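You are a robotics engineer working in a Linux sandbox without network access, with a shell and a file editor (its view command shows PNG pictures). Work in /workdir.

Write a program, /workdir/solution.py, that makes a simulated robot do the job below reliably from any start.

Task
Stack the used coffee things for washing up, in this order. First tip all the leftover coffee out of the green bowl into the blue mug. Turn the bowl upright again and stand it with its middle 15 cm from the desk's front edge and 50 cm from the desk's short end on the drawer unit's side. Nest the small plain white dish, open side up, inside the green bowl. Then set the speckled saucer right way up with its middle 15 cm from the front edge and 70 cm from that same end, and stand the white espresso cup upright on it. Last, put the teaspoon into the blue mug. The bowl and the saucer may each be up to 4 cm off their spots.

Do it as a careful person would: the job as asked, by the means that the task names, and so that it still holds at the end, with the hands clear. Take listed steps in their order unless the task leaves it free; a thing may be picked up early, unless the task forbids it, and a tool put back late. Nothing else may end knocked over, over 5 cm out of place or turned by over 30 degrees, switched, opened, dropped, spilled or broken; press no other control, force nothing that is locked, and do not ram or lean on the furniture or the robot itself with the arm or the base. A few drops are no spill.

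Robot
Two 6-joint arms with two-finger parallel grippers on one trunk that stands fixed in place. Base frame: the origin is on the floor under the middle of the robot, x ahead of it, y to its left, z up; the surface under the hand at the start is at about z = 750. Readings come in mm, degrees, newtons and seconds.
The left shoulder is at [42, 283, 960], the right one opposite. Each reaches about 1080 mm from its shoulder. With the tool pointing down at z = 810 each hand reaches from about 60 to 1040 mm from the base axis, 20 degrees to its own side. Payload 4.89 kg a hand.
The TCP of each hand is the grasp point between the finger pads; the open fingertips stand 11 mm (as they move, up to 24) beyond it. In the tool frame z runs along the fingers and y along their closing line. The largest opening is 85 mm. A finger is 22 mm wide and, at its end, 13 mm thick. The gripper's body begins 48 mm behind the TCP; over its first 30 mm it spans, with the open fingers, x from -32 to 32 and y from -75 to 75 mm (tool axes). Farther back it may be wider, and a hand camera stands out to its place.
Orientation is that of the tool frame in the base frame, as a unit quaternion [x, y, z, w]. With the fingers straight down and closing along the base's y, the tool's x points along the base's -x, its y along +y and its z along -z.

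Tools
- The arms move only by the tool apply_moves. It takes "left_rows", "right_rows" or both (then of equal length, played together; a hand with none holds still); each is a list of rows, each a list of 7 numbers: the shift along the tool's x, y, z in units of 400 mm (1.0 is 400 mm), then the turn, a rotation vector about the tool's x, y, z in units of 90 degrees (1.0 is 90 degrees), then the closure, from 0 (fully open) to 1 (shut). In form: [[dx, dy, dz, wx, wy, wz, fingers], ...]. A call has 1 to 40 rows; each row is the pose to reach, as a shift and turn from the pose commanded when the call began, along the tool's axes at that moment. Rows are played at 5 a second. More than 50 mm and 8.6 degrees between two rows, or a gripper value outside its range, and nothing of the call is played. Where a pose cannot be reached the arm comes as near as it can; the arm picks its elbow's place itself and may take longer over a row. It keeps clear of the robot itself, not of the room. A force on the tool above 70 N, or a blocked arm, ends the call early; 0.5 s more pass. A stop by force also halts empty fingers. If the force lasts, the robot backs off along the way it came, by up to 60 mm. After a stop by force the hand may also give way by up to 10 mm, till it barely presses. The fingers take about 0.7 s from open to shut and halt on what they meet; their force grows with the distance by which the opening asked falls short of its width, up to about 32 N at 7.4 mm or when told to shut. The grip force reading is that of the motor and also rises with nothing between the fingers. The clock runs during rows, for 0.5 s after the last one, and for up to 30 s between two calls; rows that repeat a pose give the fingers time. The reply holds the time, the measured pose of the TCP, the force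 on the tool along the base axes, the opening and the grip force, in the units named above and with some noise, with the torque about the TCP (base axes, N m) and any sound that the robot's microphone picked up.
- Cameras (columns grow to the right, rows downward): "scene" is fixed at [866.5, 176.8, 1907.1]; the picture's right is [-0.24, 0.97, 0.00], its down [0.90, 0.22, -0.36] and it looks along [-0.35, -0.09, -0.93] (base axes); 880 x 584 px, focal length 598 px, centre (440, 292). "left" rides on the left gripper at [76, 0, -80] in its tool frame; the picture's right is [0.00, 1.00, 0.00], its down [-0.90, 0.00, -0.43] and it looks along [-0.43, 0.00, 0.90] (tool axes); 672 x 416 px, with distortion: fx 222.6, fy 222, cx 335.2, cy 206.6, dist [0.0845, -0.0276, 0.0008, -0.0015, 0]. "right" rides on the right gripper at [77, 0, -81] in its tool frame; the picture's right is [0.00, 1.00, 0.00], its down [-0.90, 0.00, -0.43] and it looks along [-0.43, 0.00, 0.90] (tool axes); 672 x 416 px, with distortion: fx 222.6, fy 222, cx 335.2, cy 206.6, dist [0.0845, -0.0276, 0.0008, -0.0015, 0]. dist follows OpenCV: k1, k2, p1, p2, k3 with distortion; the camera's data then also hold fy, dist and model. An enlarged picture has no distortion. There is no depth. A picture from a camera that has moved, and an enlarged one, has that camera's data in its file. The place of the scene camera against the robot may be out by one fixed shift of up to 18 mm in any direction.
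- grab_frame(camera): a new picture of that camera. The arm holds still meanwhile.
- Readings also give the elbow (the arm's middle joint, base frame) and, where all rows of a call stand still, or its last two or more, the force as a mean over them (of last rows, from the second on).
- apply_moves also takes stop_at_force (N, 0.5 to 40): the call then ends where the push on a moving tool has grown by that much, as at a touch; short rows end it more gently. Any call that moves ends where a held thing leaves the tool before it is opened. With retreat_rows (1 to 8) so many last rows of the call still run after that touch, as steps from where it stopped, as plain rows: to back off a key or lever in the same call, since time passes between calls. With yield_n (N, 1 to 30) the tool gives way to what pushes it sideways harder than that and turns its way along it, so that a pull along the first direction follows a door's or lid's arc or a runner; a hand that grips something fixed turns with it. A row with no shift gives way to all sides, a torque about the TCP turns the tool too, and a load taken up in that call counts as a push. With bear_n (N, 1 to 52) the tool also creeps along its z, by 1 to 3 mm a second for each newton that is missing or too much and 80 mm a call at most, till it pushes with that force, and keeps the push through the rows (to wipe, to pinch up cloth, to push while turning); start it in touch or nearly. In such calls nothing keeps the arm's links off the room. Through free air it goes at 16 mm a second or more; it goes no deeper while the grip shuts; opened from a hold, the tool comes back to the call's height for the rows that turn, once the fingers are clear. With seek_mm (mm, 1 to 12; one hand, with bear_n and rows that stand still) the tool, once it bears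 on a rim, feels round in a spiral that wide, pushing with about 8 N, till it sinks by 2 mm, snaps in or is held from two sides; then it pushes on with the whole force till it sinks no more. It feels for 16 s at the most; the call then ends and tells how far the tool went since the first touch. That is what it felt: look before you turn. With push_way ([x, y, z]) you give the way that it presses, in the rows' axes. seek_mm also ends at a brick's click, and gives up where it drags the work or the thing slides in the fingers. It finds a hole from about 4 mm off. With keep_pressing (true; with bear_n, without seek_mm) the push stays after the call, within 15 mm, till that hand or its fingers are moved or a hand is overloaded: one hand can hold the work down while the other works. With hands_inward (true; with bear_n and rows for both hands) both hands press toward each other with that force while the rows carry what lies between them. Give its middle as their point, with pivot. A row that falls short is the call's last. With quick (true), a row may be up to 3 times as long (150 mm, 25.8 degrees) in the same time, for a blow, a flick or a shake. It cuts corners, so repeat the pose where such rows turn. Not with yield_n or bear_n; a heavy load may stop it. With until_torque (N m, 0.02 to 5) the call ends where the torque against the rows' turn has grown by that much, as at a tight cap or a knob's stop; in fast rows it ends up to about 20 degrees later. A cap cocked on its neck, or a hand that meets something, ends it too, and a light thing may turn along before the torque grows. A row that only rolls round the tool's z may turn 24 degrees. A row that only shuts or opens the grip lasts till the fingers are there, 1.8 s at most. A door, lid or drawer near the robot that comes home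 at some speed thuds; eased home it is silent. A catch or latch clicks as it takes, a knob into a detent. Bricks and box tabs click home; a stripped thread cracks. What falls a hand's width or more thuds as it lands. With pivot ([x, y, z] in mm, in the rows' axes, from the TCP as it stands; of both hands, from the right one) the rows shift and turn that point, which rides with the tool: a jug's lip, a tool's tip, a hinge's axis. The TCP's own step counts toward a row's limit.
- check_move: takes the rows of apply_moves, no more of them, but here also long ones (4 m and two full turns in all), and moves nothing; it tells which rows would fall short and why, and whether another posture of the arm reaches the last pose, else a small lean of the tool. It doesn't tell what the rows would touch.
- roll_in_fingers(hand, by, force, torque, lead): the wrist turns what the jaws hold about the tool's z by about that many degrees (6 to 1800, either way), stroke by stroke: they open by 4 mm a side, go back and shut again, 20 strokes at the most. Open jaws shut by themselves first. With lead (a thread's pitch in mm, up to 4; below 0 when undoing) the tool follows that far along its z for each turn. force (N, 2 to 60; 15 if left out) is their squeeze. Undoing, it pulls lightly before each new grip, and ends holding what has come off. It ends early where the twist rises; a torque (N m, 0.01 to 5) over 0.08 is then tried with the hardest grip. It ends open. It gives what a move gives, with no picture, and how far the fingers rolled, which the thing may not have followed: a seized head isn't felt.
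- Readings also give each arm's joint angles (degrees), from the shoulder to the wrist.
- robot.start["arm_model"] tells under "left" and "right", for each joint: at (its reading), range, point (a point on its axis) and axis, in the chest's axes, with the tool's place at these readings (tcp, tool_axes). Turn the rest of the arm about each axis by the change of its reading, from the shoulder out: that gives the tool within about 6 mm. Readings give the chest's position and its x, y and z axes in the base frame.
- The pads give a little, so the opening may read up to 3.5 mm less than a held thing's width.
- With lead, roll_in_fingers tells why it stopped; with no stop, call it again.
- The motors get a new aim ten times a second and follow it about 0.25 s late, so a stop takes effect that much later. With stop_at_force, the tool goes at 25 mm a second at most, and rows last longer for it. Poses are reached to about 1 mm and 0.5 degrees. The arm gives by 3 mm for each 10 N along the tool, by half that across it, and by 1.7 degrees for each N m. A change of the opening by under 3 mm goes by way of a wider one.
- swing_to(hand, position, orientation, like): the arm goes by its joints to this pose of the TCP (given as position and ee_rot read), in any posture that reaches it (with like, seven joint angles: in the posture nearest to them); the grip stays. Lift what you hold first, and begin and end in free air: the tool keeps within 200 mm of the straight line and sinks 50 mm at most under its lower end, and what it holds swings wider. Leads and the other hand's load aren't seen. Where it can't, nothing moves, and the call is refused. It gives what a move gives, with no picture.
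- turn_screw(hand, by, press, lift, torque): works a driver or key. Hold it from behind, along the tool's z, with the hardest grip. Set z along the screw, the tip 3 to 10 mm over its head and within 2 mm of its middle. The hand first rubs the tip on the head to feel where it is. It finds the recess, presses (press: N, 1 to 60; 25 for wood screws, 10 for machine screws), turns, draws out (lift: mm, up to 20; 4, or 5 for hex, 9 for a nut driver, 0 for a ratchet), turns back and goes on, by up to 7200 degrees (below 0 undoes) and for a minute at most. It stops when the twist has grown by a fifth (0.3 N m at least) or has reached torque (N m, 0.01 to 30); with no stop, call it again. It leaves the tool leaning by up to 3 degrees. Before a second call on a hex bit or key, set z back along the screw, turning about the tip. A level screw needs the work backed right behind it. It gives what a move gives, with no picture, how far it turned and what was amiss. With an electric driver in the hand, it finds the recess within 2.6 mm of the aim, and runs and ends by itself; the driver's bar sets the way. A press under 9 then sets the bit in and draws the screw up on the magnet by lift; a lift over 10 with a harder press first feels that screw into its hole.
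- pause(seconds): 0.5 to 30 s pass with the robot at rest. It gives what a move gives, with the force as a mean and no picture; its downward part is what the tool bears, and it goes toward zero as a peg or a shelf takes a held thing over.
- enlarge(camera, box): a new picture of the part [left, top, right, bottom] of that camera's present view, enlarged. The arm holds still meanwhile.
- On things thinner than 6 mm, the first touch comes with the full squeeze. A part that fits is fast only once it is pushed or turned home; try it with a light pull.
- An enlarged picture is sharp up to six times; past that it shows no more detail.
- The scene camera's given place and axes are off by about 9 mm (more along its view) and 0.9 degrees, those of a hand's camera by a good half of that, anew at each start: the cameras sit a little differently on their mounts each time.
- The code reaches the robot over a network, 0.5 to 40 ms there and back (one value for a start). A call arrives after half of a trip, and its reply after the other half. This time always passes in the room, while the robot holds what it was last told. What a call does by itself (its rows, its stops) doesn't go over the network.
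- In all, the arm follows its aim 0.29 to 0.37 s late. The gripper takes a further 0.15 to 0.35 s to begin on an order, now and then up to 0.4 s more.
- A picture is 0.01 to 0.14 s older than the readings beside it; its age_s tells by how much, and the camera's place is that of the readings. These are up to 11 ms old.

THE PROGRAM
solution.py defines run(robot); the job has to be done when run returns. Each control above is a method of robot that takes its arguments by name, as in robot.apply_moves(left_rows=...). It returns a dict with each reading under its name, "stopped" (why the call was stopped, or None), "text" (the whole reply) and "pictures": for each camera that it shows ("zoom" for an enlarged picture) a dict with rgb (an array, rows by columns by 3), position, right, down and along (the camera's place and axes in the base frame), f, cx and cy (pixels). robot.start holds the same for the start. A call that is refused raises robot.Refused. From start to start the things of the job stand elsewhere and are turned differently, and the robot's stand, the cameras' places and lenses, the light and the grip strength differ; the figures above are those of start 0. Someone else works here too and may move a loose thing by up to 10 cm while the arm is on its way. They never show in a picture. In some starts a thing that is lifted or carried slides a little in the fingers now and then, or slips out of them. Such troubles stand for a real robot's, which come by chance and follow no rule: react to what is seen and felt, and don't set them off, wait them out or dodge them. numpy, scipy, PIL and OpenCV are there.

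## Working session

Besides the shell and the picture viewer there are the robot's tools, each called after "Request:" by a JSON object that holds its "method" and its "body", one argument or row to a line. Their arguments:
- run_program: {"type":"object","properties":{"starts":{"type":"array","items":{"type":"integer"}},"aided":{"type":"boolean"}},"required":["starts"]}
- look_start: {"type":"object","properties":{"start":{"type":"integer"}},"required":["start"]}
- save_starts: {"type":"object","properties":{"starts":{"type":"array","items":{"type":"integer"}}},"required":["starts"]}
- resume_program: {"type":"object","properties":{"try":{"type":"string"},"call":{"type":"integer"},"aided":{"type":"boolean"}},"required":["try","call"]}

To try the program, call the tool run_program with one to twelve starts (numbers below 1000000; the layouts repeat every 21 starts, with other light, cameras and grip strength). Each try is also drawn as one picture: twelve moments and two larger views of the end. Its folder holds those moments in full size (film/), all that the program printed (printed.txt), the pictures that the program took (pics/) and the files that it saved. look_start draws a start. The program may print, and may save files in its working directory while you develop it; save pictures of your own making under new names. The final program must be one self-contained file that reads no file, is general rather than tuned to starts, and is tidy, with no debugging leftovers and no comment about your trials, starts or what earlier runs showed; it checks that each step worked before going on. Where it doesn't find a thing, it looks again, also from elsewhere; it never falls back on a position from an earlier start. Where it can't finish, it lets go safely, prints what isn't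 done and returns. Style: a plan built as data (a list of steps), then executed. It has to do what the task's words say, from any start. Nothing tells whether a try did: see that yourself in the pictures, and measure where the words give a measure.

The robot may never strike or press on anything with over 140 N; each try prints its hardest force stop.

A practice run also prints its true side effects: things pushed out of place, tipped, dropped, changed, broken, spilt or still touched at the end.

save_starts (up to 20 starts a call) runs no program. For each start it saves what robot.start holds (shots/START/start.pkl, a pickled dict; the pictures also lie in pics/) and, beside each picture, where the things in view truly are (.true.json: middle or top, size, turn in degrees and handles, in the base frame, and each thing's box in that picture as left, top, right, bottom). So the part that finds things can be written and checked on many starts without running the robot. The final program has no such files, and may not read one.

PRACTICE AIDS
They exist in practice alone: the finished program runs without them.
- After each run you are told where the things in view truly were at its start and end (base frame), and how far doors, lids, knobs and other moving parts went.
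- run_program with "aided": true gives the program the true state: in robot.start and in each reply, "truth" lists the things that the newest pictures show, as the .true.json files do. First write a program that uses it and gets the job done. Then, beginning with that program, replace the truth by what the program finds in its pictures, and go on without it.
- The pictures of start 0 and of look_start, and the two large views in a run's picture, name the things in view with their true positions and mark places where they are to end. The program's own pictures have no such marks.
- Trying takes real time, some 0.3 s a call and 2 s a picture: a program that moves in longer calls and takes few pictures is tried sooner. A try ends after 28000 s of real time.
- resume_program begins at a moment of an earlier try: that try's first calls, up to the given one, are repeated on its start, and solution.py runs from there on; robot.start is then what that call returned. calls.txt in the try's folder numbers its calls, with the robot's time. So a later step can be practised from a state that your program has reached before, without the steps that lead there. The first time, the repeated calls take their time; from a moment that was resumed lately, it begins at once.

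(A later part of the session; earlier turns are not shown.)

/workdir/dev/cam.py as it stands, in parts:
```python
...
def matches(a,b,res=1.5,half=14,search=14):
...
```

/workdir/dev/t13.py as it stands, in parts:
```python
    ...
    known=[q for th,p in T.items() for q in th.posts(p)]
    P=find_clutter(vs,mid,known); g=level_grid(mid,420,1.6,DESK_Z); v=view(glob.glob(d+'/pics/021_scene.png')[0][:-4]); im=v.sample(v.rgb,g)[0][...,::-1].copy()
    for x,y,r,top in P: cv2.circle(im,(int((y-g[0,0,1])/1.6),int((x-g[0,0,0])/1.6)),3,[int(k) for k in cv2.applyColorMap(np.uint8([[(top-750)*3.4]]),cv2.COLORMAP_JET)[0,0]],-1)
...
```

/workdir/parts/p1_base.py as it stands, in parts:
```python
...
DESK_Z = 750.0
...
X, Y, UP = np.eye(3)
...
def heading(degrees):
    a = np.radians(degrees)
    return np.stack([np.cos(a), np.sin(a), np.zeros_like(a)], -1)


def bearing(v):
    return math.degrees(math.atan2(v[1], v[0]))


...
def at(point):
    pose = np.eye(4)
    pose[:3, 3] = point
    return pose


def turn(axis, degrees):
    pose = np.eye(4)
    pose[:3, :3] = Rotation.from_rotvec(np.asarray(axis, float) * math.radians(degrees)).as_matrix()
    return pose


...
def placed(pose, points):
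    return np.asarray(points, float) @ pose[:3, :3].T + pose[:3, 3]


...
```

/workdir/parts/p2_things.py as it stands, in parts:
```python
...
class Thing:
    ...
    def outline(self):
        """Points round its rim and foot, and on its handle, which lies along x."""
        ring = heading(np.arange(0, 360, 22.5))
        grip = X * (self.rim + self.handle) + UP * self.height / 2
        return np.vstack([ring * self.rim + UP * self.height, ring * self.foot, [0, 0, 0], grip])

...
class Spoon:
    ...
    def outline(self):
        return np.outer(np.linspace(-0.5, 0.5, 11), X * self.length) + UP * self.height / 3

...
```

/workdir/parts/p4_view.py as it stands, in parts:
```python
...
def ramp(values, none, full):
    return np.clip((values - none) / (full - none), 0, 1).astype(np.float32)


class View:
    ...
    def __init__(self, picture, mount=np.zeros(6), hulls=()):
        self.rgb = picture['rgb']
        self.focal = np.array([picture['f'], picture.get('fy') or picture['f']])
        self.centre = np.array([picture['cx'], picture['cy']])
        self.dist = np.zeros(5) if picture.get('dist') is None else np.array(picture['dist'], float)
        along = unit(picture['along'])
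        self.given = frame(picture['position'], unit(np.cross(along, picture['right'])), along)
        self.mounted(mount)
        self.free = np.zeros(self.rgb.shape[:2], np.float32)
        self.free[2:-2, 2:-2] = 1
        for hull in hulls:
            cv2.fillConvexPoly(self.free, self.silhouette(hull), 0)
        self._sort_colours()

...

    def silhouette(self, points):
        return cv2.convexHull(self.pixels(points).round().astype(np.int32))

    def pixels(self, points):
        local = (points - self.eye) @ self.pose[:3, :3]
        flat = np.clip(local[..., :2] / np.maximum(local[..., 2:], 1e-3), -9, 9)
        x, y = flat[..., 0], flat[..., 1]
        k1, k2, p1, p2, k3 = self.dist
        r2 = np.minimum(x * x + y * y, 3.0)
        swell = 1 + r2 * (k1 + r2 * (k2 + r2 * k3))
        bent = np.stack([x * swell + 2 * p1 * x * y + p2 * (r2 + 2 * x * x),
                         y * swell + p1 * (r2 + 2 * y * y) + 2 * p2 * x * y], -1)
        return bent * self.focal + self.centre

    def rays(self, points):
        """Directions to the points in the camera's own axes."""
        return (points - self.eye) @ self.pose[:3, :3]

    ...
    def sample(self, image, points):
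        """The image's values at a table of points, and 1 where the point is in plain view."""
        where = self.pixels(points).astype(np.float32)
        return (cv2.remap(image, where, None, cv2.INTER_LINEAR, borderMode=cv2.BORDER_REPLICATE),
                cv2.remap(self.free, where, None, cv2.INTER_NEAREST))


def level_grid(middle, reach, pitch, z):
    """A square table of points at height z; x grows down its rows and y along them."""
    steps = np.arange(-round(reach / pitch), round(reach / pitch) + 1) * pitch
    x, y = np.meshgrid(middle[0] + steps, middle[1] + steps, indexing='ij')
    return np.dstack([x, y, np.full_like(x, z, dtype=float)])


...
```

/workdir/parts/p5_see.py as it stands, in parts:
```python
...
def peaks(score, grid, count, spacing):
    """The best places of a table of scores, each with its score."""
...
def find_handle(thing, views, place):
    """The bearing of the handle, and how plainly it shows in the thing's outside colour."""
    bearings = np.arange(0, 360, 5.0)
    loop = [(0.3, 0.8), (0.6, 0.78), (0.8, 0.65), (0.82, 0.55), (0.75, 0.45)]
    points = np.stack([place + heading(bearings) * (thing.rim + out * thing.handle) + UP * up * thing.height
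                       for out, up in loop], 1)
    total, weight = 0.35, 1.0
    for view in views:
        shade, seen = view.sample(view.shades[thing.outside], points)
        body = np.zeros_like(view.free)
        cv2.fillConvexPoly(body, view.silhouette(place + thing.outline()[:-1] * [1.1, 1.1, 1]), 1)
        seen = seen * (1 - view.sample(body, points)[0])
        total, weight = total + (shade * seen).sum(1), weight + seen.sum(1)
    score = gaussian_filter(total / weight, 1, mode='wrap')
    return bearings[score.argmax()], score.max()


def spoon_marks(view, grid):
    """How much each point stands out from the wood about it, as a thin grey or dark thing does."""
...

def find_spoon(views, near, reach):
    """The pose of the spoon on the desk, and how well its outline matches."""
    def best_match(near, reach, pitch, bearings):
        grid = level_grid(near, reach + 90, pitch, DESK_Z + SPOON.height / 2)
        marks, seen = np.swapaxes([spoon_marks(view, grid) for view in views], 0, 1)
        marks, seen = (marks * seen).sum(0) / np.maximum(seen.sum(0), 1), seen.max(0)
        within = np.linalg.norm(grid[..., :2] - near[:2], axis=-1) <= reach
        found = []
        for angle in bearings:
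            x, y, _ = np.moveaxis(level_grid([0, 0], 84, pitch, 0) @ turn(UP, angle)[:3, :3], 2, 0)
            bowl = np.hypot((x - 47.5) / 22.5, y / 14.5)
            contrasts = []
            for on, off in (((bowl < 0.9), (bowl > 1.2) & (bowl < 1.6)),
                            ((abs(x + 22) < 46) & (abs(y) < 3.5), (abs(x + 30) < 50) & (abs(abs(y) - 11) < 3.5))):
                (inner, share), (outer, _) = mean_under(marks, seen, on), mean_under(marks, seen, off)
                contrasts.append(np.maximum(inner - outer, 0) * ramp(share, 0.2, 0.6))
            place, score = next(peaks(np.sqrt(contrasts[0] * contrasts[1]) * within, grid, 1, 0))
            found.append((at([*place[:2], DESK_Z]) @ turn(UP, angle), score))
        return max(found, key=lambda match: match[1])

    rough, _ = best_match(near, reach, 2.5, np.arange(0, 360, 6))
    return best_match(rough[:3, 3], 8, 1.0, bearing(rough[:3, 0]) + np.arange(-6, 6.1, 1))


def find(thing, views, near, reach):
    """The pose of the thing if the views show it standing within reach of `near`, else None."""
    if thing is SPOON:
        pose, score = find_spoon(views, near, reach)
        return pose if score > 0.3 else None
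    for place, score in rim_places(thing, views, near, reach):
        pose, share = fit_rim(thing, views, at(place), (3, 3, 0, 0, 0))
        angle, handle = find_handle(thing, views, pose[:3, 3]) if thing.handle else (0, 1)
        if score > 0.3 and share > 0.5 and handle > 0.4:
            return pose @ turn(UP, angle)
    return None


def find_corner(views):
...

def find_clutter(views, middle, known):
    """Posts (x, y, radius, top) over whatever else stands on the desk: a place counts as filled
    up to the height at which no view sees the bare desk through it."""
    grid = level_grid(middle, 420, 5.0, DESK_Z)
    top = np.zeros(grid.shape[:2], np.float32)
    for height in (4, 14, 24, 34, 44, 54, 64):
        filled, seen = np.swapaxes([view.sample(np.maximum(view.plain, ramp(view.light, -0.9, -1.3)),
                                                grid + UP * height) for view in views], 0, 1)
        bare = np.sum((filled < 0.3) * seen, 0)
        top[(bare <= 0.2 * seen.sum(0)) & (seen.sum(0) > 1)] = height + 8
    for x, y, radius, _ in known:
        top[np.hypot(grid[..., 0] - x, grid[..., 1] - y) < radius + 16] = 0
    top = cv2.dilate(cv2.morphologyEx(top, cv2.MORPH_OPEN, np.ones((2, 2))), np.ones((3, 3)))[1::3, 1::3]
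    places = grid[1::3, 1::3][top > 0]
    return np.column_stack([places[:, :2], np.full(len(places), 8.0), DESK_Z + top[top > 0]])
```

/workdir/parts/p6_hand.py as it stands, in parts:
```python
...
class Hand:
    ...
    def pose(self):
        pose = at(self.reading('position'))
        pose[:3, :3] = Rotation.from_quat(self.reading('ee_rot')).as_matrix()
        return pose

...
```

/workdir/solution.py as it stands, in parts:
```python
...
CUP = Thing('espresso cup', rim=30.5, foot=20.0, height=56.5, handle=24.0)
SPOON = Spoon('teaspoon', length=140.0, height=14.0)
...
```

View /workdir/v/a.png

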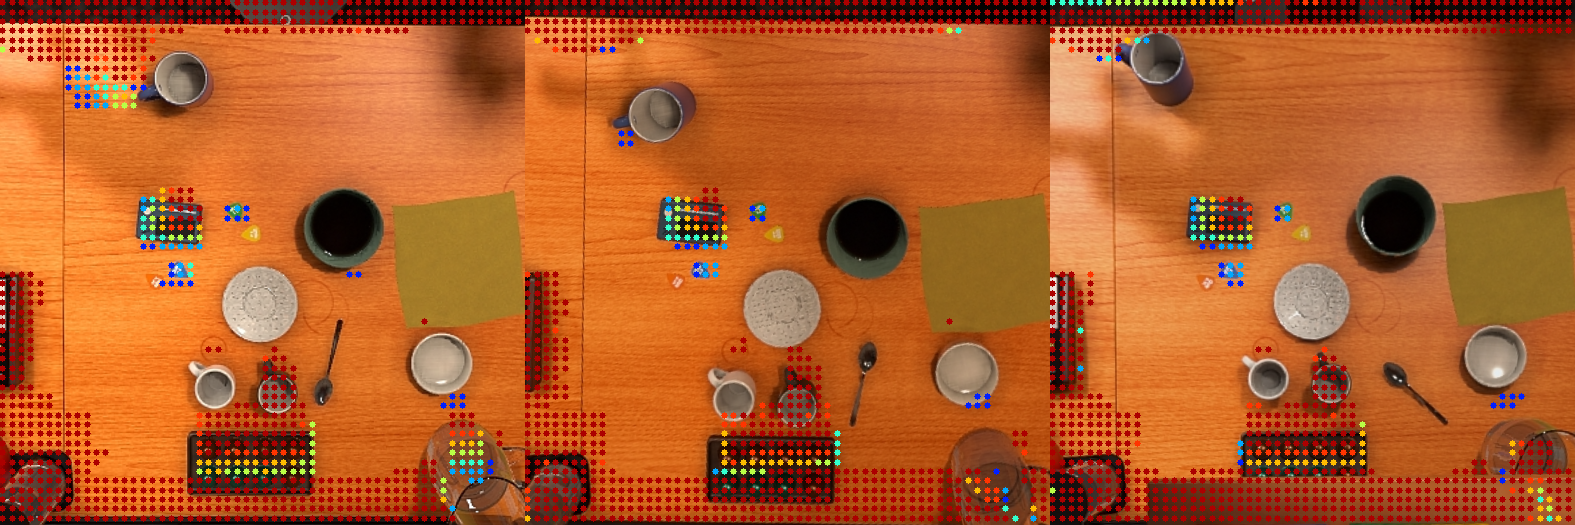

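```bash
cd /workdir; python - <<'E'
s=open('parts/p5_see.py').read()
a=s.index("def find_spoon("); b=s.index("def find(thing")
s=s[:a]+'''def find_spoon(views, near, reach):
    """The pose of the spoon on the desk, and how well its outline matches."""
    pitch = 1.25
    grid = level_grid(near, reach + 90, pitch, DESK_Z + SPOON.height / 2)
    marks, seen = np.swapaxes([spoon_marks(view, grid) for view in views], 0, 1)
    marks, seen = (marks * seen).sum(0) / np.maximum(seen.sum(0), 1), seen.max(0)
    ring = heading(np.arange(25, 340, 15.0) + 180) @ [1, 1j, 0]
    oval = ring.real * 22.5 + ring.imag * 14.5j
    shaft = np.arange(-115, -25, 4.0)
    bands = [np.r_[oval * 0.45, oval * 0.85], oval * 1.35,
             np.r_[shaft - 2j, shaft + 2j], np.r_[shaft - 10j, shaft + 10j, -125, -130]]

    def scores(trials):
        """Each trial is the middle of the spoon's bowl, and the spoon's bearing."""
        means = []
        for band in bands:
            points = (trials[:, :2] - grid[0, 0, :2]) @ [[1], [1j]] + np.exp(1j * np.radians(trials[:, 2:])) * band
            where = np.float32(np.dstack([points.imag, points.real]) / pitch)
            shown = cv2.remap(seen, where, None, cv2.INTER_LINEAR).mean(1)
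            means.append(cv2.remap(marks, where, None, cv2.INTER_LINEAR).mean(1) / np.maximum(shown, 0.5))
        return np.sqrt(np.maximum(means[0] - means[1], 0) * np.maximum(means[2] - means[3], 0))

    blobs = cv2.GaussianBlur(marks, (0, 0), 7 / pitch) - cv2.GaussianBlur(marks, (0, 0), 20 / pitch)
    blobs *= np.linalg.norm(grid[..., :2] - near[:2], axis=-1) <= reach + 50
    nearby = np.array(list(itertools.product((-6, -2, 2, 6), (-6, -2, 2, 6), range(0, 360, 3))))
    found, chance = [], np.random.default_rng(0)
    for place, _ in peaks(blobs[::2, ::2], grid[::2, ::2], 10 + int(reach / 5), 18):
        trials = nearby + [*place[:2], 0]
        found.append(trials[scores(trials).argmax()])
    trials = np.array(found)
    for shrink in 0.6 ** np.arange(5):
        best = trials[scores(trials).argmax()]
        trials = np.vstack([best, best + chance.normal(size=(600, 3)) * 3 * shrink])
    return at([*best[:2], DESK_Z]) @ turn(UP, best[2]) @ at(-47.5 * X), scores(best[None])[0]


'''+s[b:]
a=s.index("def find_clutter(")
s=s[:a]+'''def find_clutter(views, corner, known):
    """Posts (x, y, radius, top) over whatever stands on the desk beside the known things.
    A place counts as filled up to the height at which the views see bare desk through it."""
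    grid = level_grid([corner[0] + 360, corner[1] - 740], 345, 5.0, DESK_Z)
    outlines = [placed(pose, thing.outline()) for thing, pose in known.items()]
    layers = []
    for view in views:
        filled = np.maximum(view.plain * ramp(view.light, 0.6, 0.35), ramp(view.light, -0.9, -1.3))
        layers.append((view, np.dstack([filled, 1 - view.cover(outlines, 12)])))
    top, standing = np.zeros(grid.shape[:2], np.float32), True
    for height in (4, 14, 24, 34, 44, 54):
        bare = seen = 0
        for view, layer in layers:
            values, shown = view.sample(layer, grid + UP * height)
            shown = shown * values[..., 1]
            bare, seen = bare + shown * (values[..., 0] < 0.3), seen + shown
        standing = standing & (bare <= 0.2 * seen) & (seen > 1)
        top[standing] = height + 8
    top = cv2.dilate(cv2.morphologyEx(top, cv2.MORPH_OPEN, np.ones((2, 2))), np.ones((3, 3)))[1::3, 1::3]
    places = grid[1::3, 1::3][top > 0]
    return np.column_stack([places[:, :2], np.full(len(places), 6.0), DESK_Z + top[top > 0]])


'''
s=s.replace('''        body = np.zeros_like(view.free)
        cv2.fillConvexPoly(body, view.silhouette(place + thing.outline()[:-1] * [1.1, 1.1, 1]), 1)
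        seen = seen * (1 - view.sample(body, points)[0])
''','''        seen = seen * (1 - view.sample(view.cover([place + thing.outline()[:-1]], 3), points)[0])
''')
open('parts/p5_see.py','w').write(s)
s=open('parts/p4_view.py').read()
s=s.replace('''        self.free = np.zeros(self.rgb.shape[:2], np.float32)
        self.free[2:-2, 2:-2] = 1
        for hull in hulls:
            cv2.fillConvexPoly(self.free, self.silhouette(hull), 0)
''','''        self.free = np.pad(1 - self.cover(hulls, 0)[2:-2, 2:-2], 2)
''')
a=s.index("    def silhouette("); b=s.index("    def pixels(")
s=s[:a]+'''    def cover(self, hulls, margin):
        """An image that is 1 over these sets of points, each grown sideways by the margin."""
        image = np.zeros(self.rgb.shape[:2], np.float32)
        for hull in hulls:
            grown = (hull[:, None] + heading(np.arange(0, 360, 45.0)) * margin).reshape(-1, 3)
            if np.all(self.rays(grown)[:, 2] > 5):
                cv2.fillConvexPoly(image, cv2.convexHull(self.pixels(grown).round().astype(np.int32)), 1)
        return image

'''+s[b:]
s=s.replace("        local = (points - self.eye) @ self.pose[:3, :3]\n","        local = self.rays(points)\n")
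open('parts/p4_view.py','w').write(s)
s=open('dev/t13.py').read()
s=s.replace("find_clutter(vs,mid,known)","find_clutter(vs,c,T)").replace("        out=[]\n","        out=[]\n        if th is not CUP: continue\n")
open('dev/t13.py','w').write(s)
E
python dev/t13.py
```

```text
10 corner [-5.75 -3.25] [-2.75  2.75]
   | espresso cup | [ 8.5 95.1] sc 0.81 sh 1.00 h -25 0.17 | [3.1 0.3] sc 0.55 sh 0.95 h 0 0.78 | 2.1
  spoon [ 1.4 -0.2] 1 0.67 6.2
     single [(0.6, 1, 0.76), (2.9, 0, 0.75), (1.9, 1, 0.88), (2.8, 2, 0.66)]
95
4 corner [-5.75  0.25] [-1.25  0.25]
   | espresso cup | [ 7.2 93.1] sc 0.80 sh 1.00 h 115 0.17 | [ 2.2 -1.2] sc 0.52 sh 0.95 h 0 0.79 | 1.8
  spoon [ 0.8 -2.2] 0 0.81 5.1
     single [(1.8, -1, 0.91), (3.7, 1, 0.92), (0.2, 0, 0.91), (1.3, -2, 0.79)]
95
8 corner [-0.75 -3.25] [-2.25  2.75]
   | espresso cup | [ 7.7 94.4] sc 0.86 sh 1.00 h -30 0.19 | [ 1.9 -0.5] sc 0.57 sh 0.98 h 0 0.83 | 1.5
  spoon [1.7 1. ] 2 0.72 5.8
     single [(1.5, 0, 0.91), (2.6, 3, 0.68), (134.6, 131, 0.59), (2.3, 0, 0.86)]
107
```

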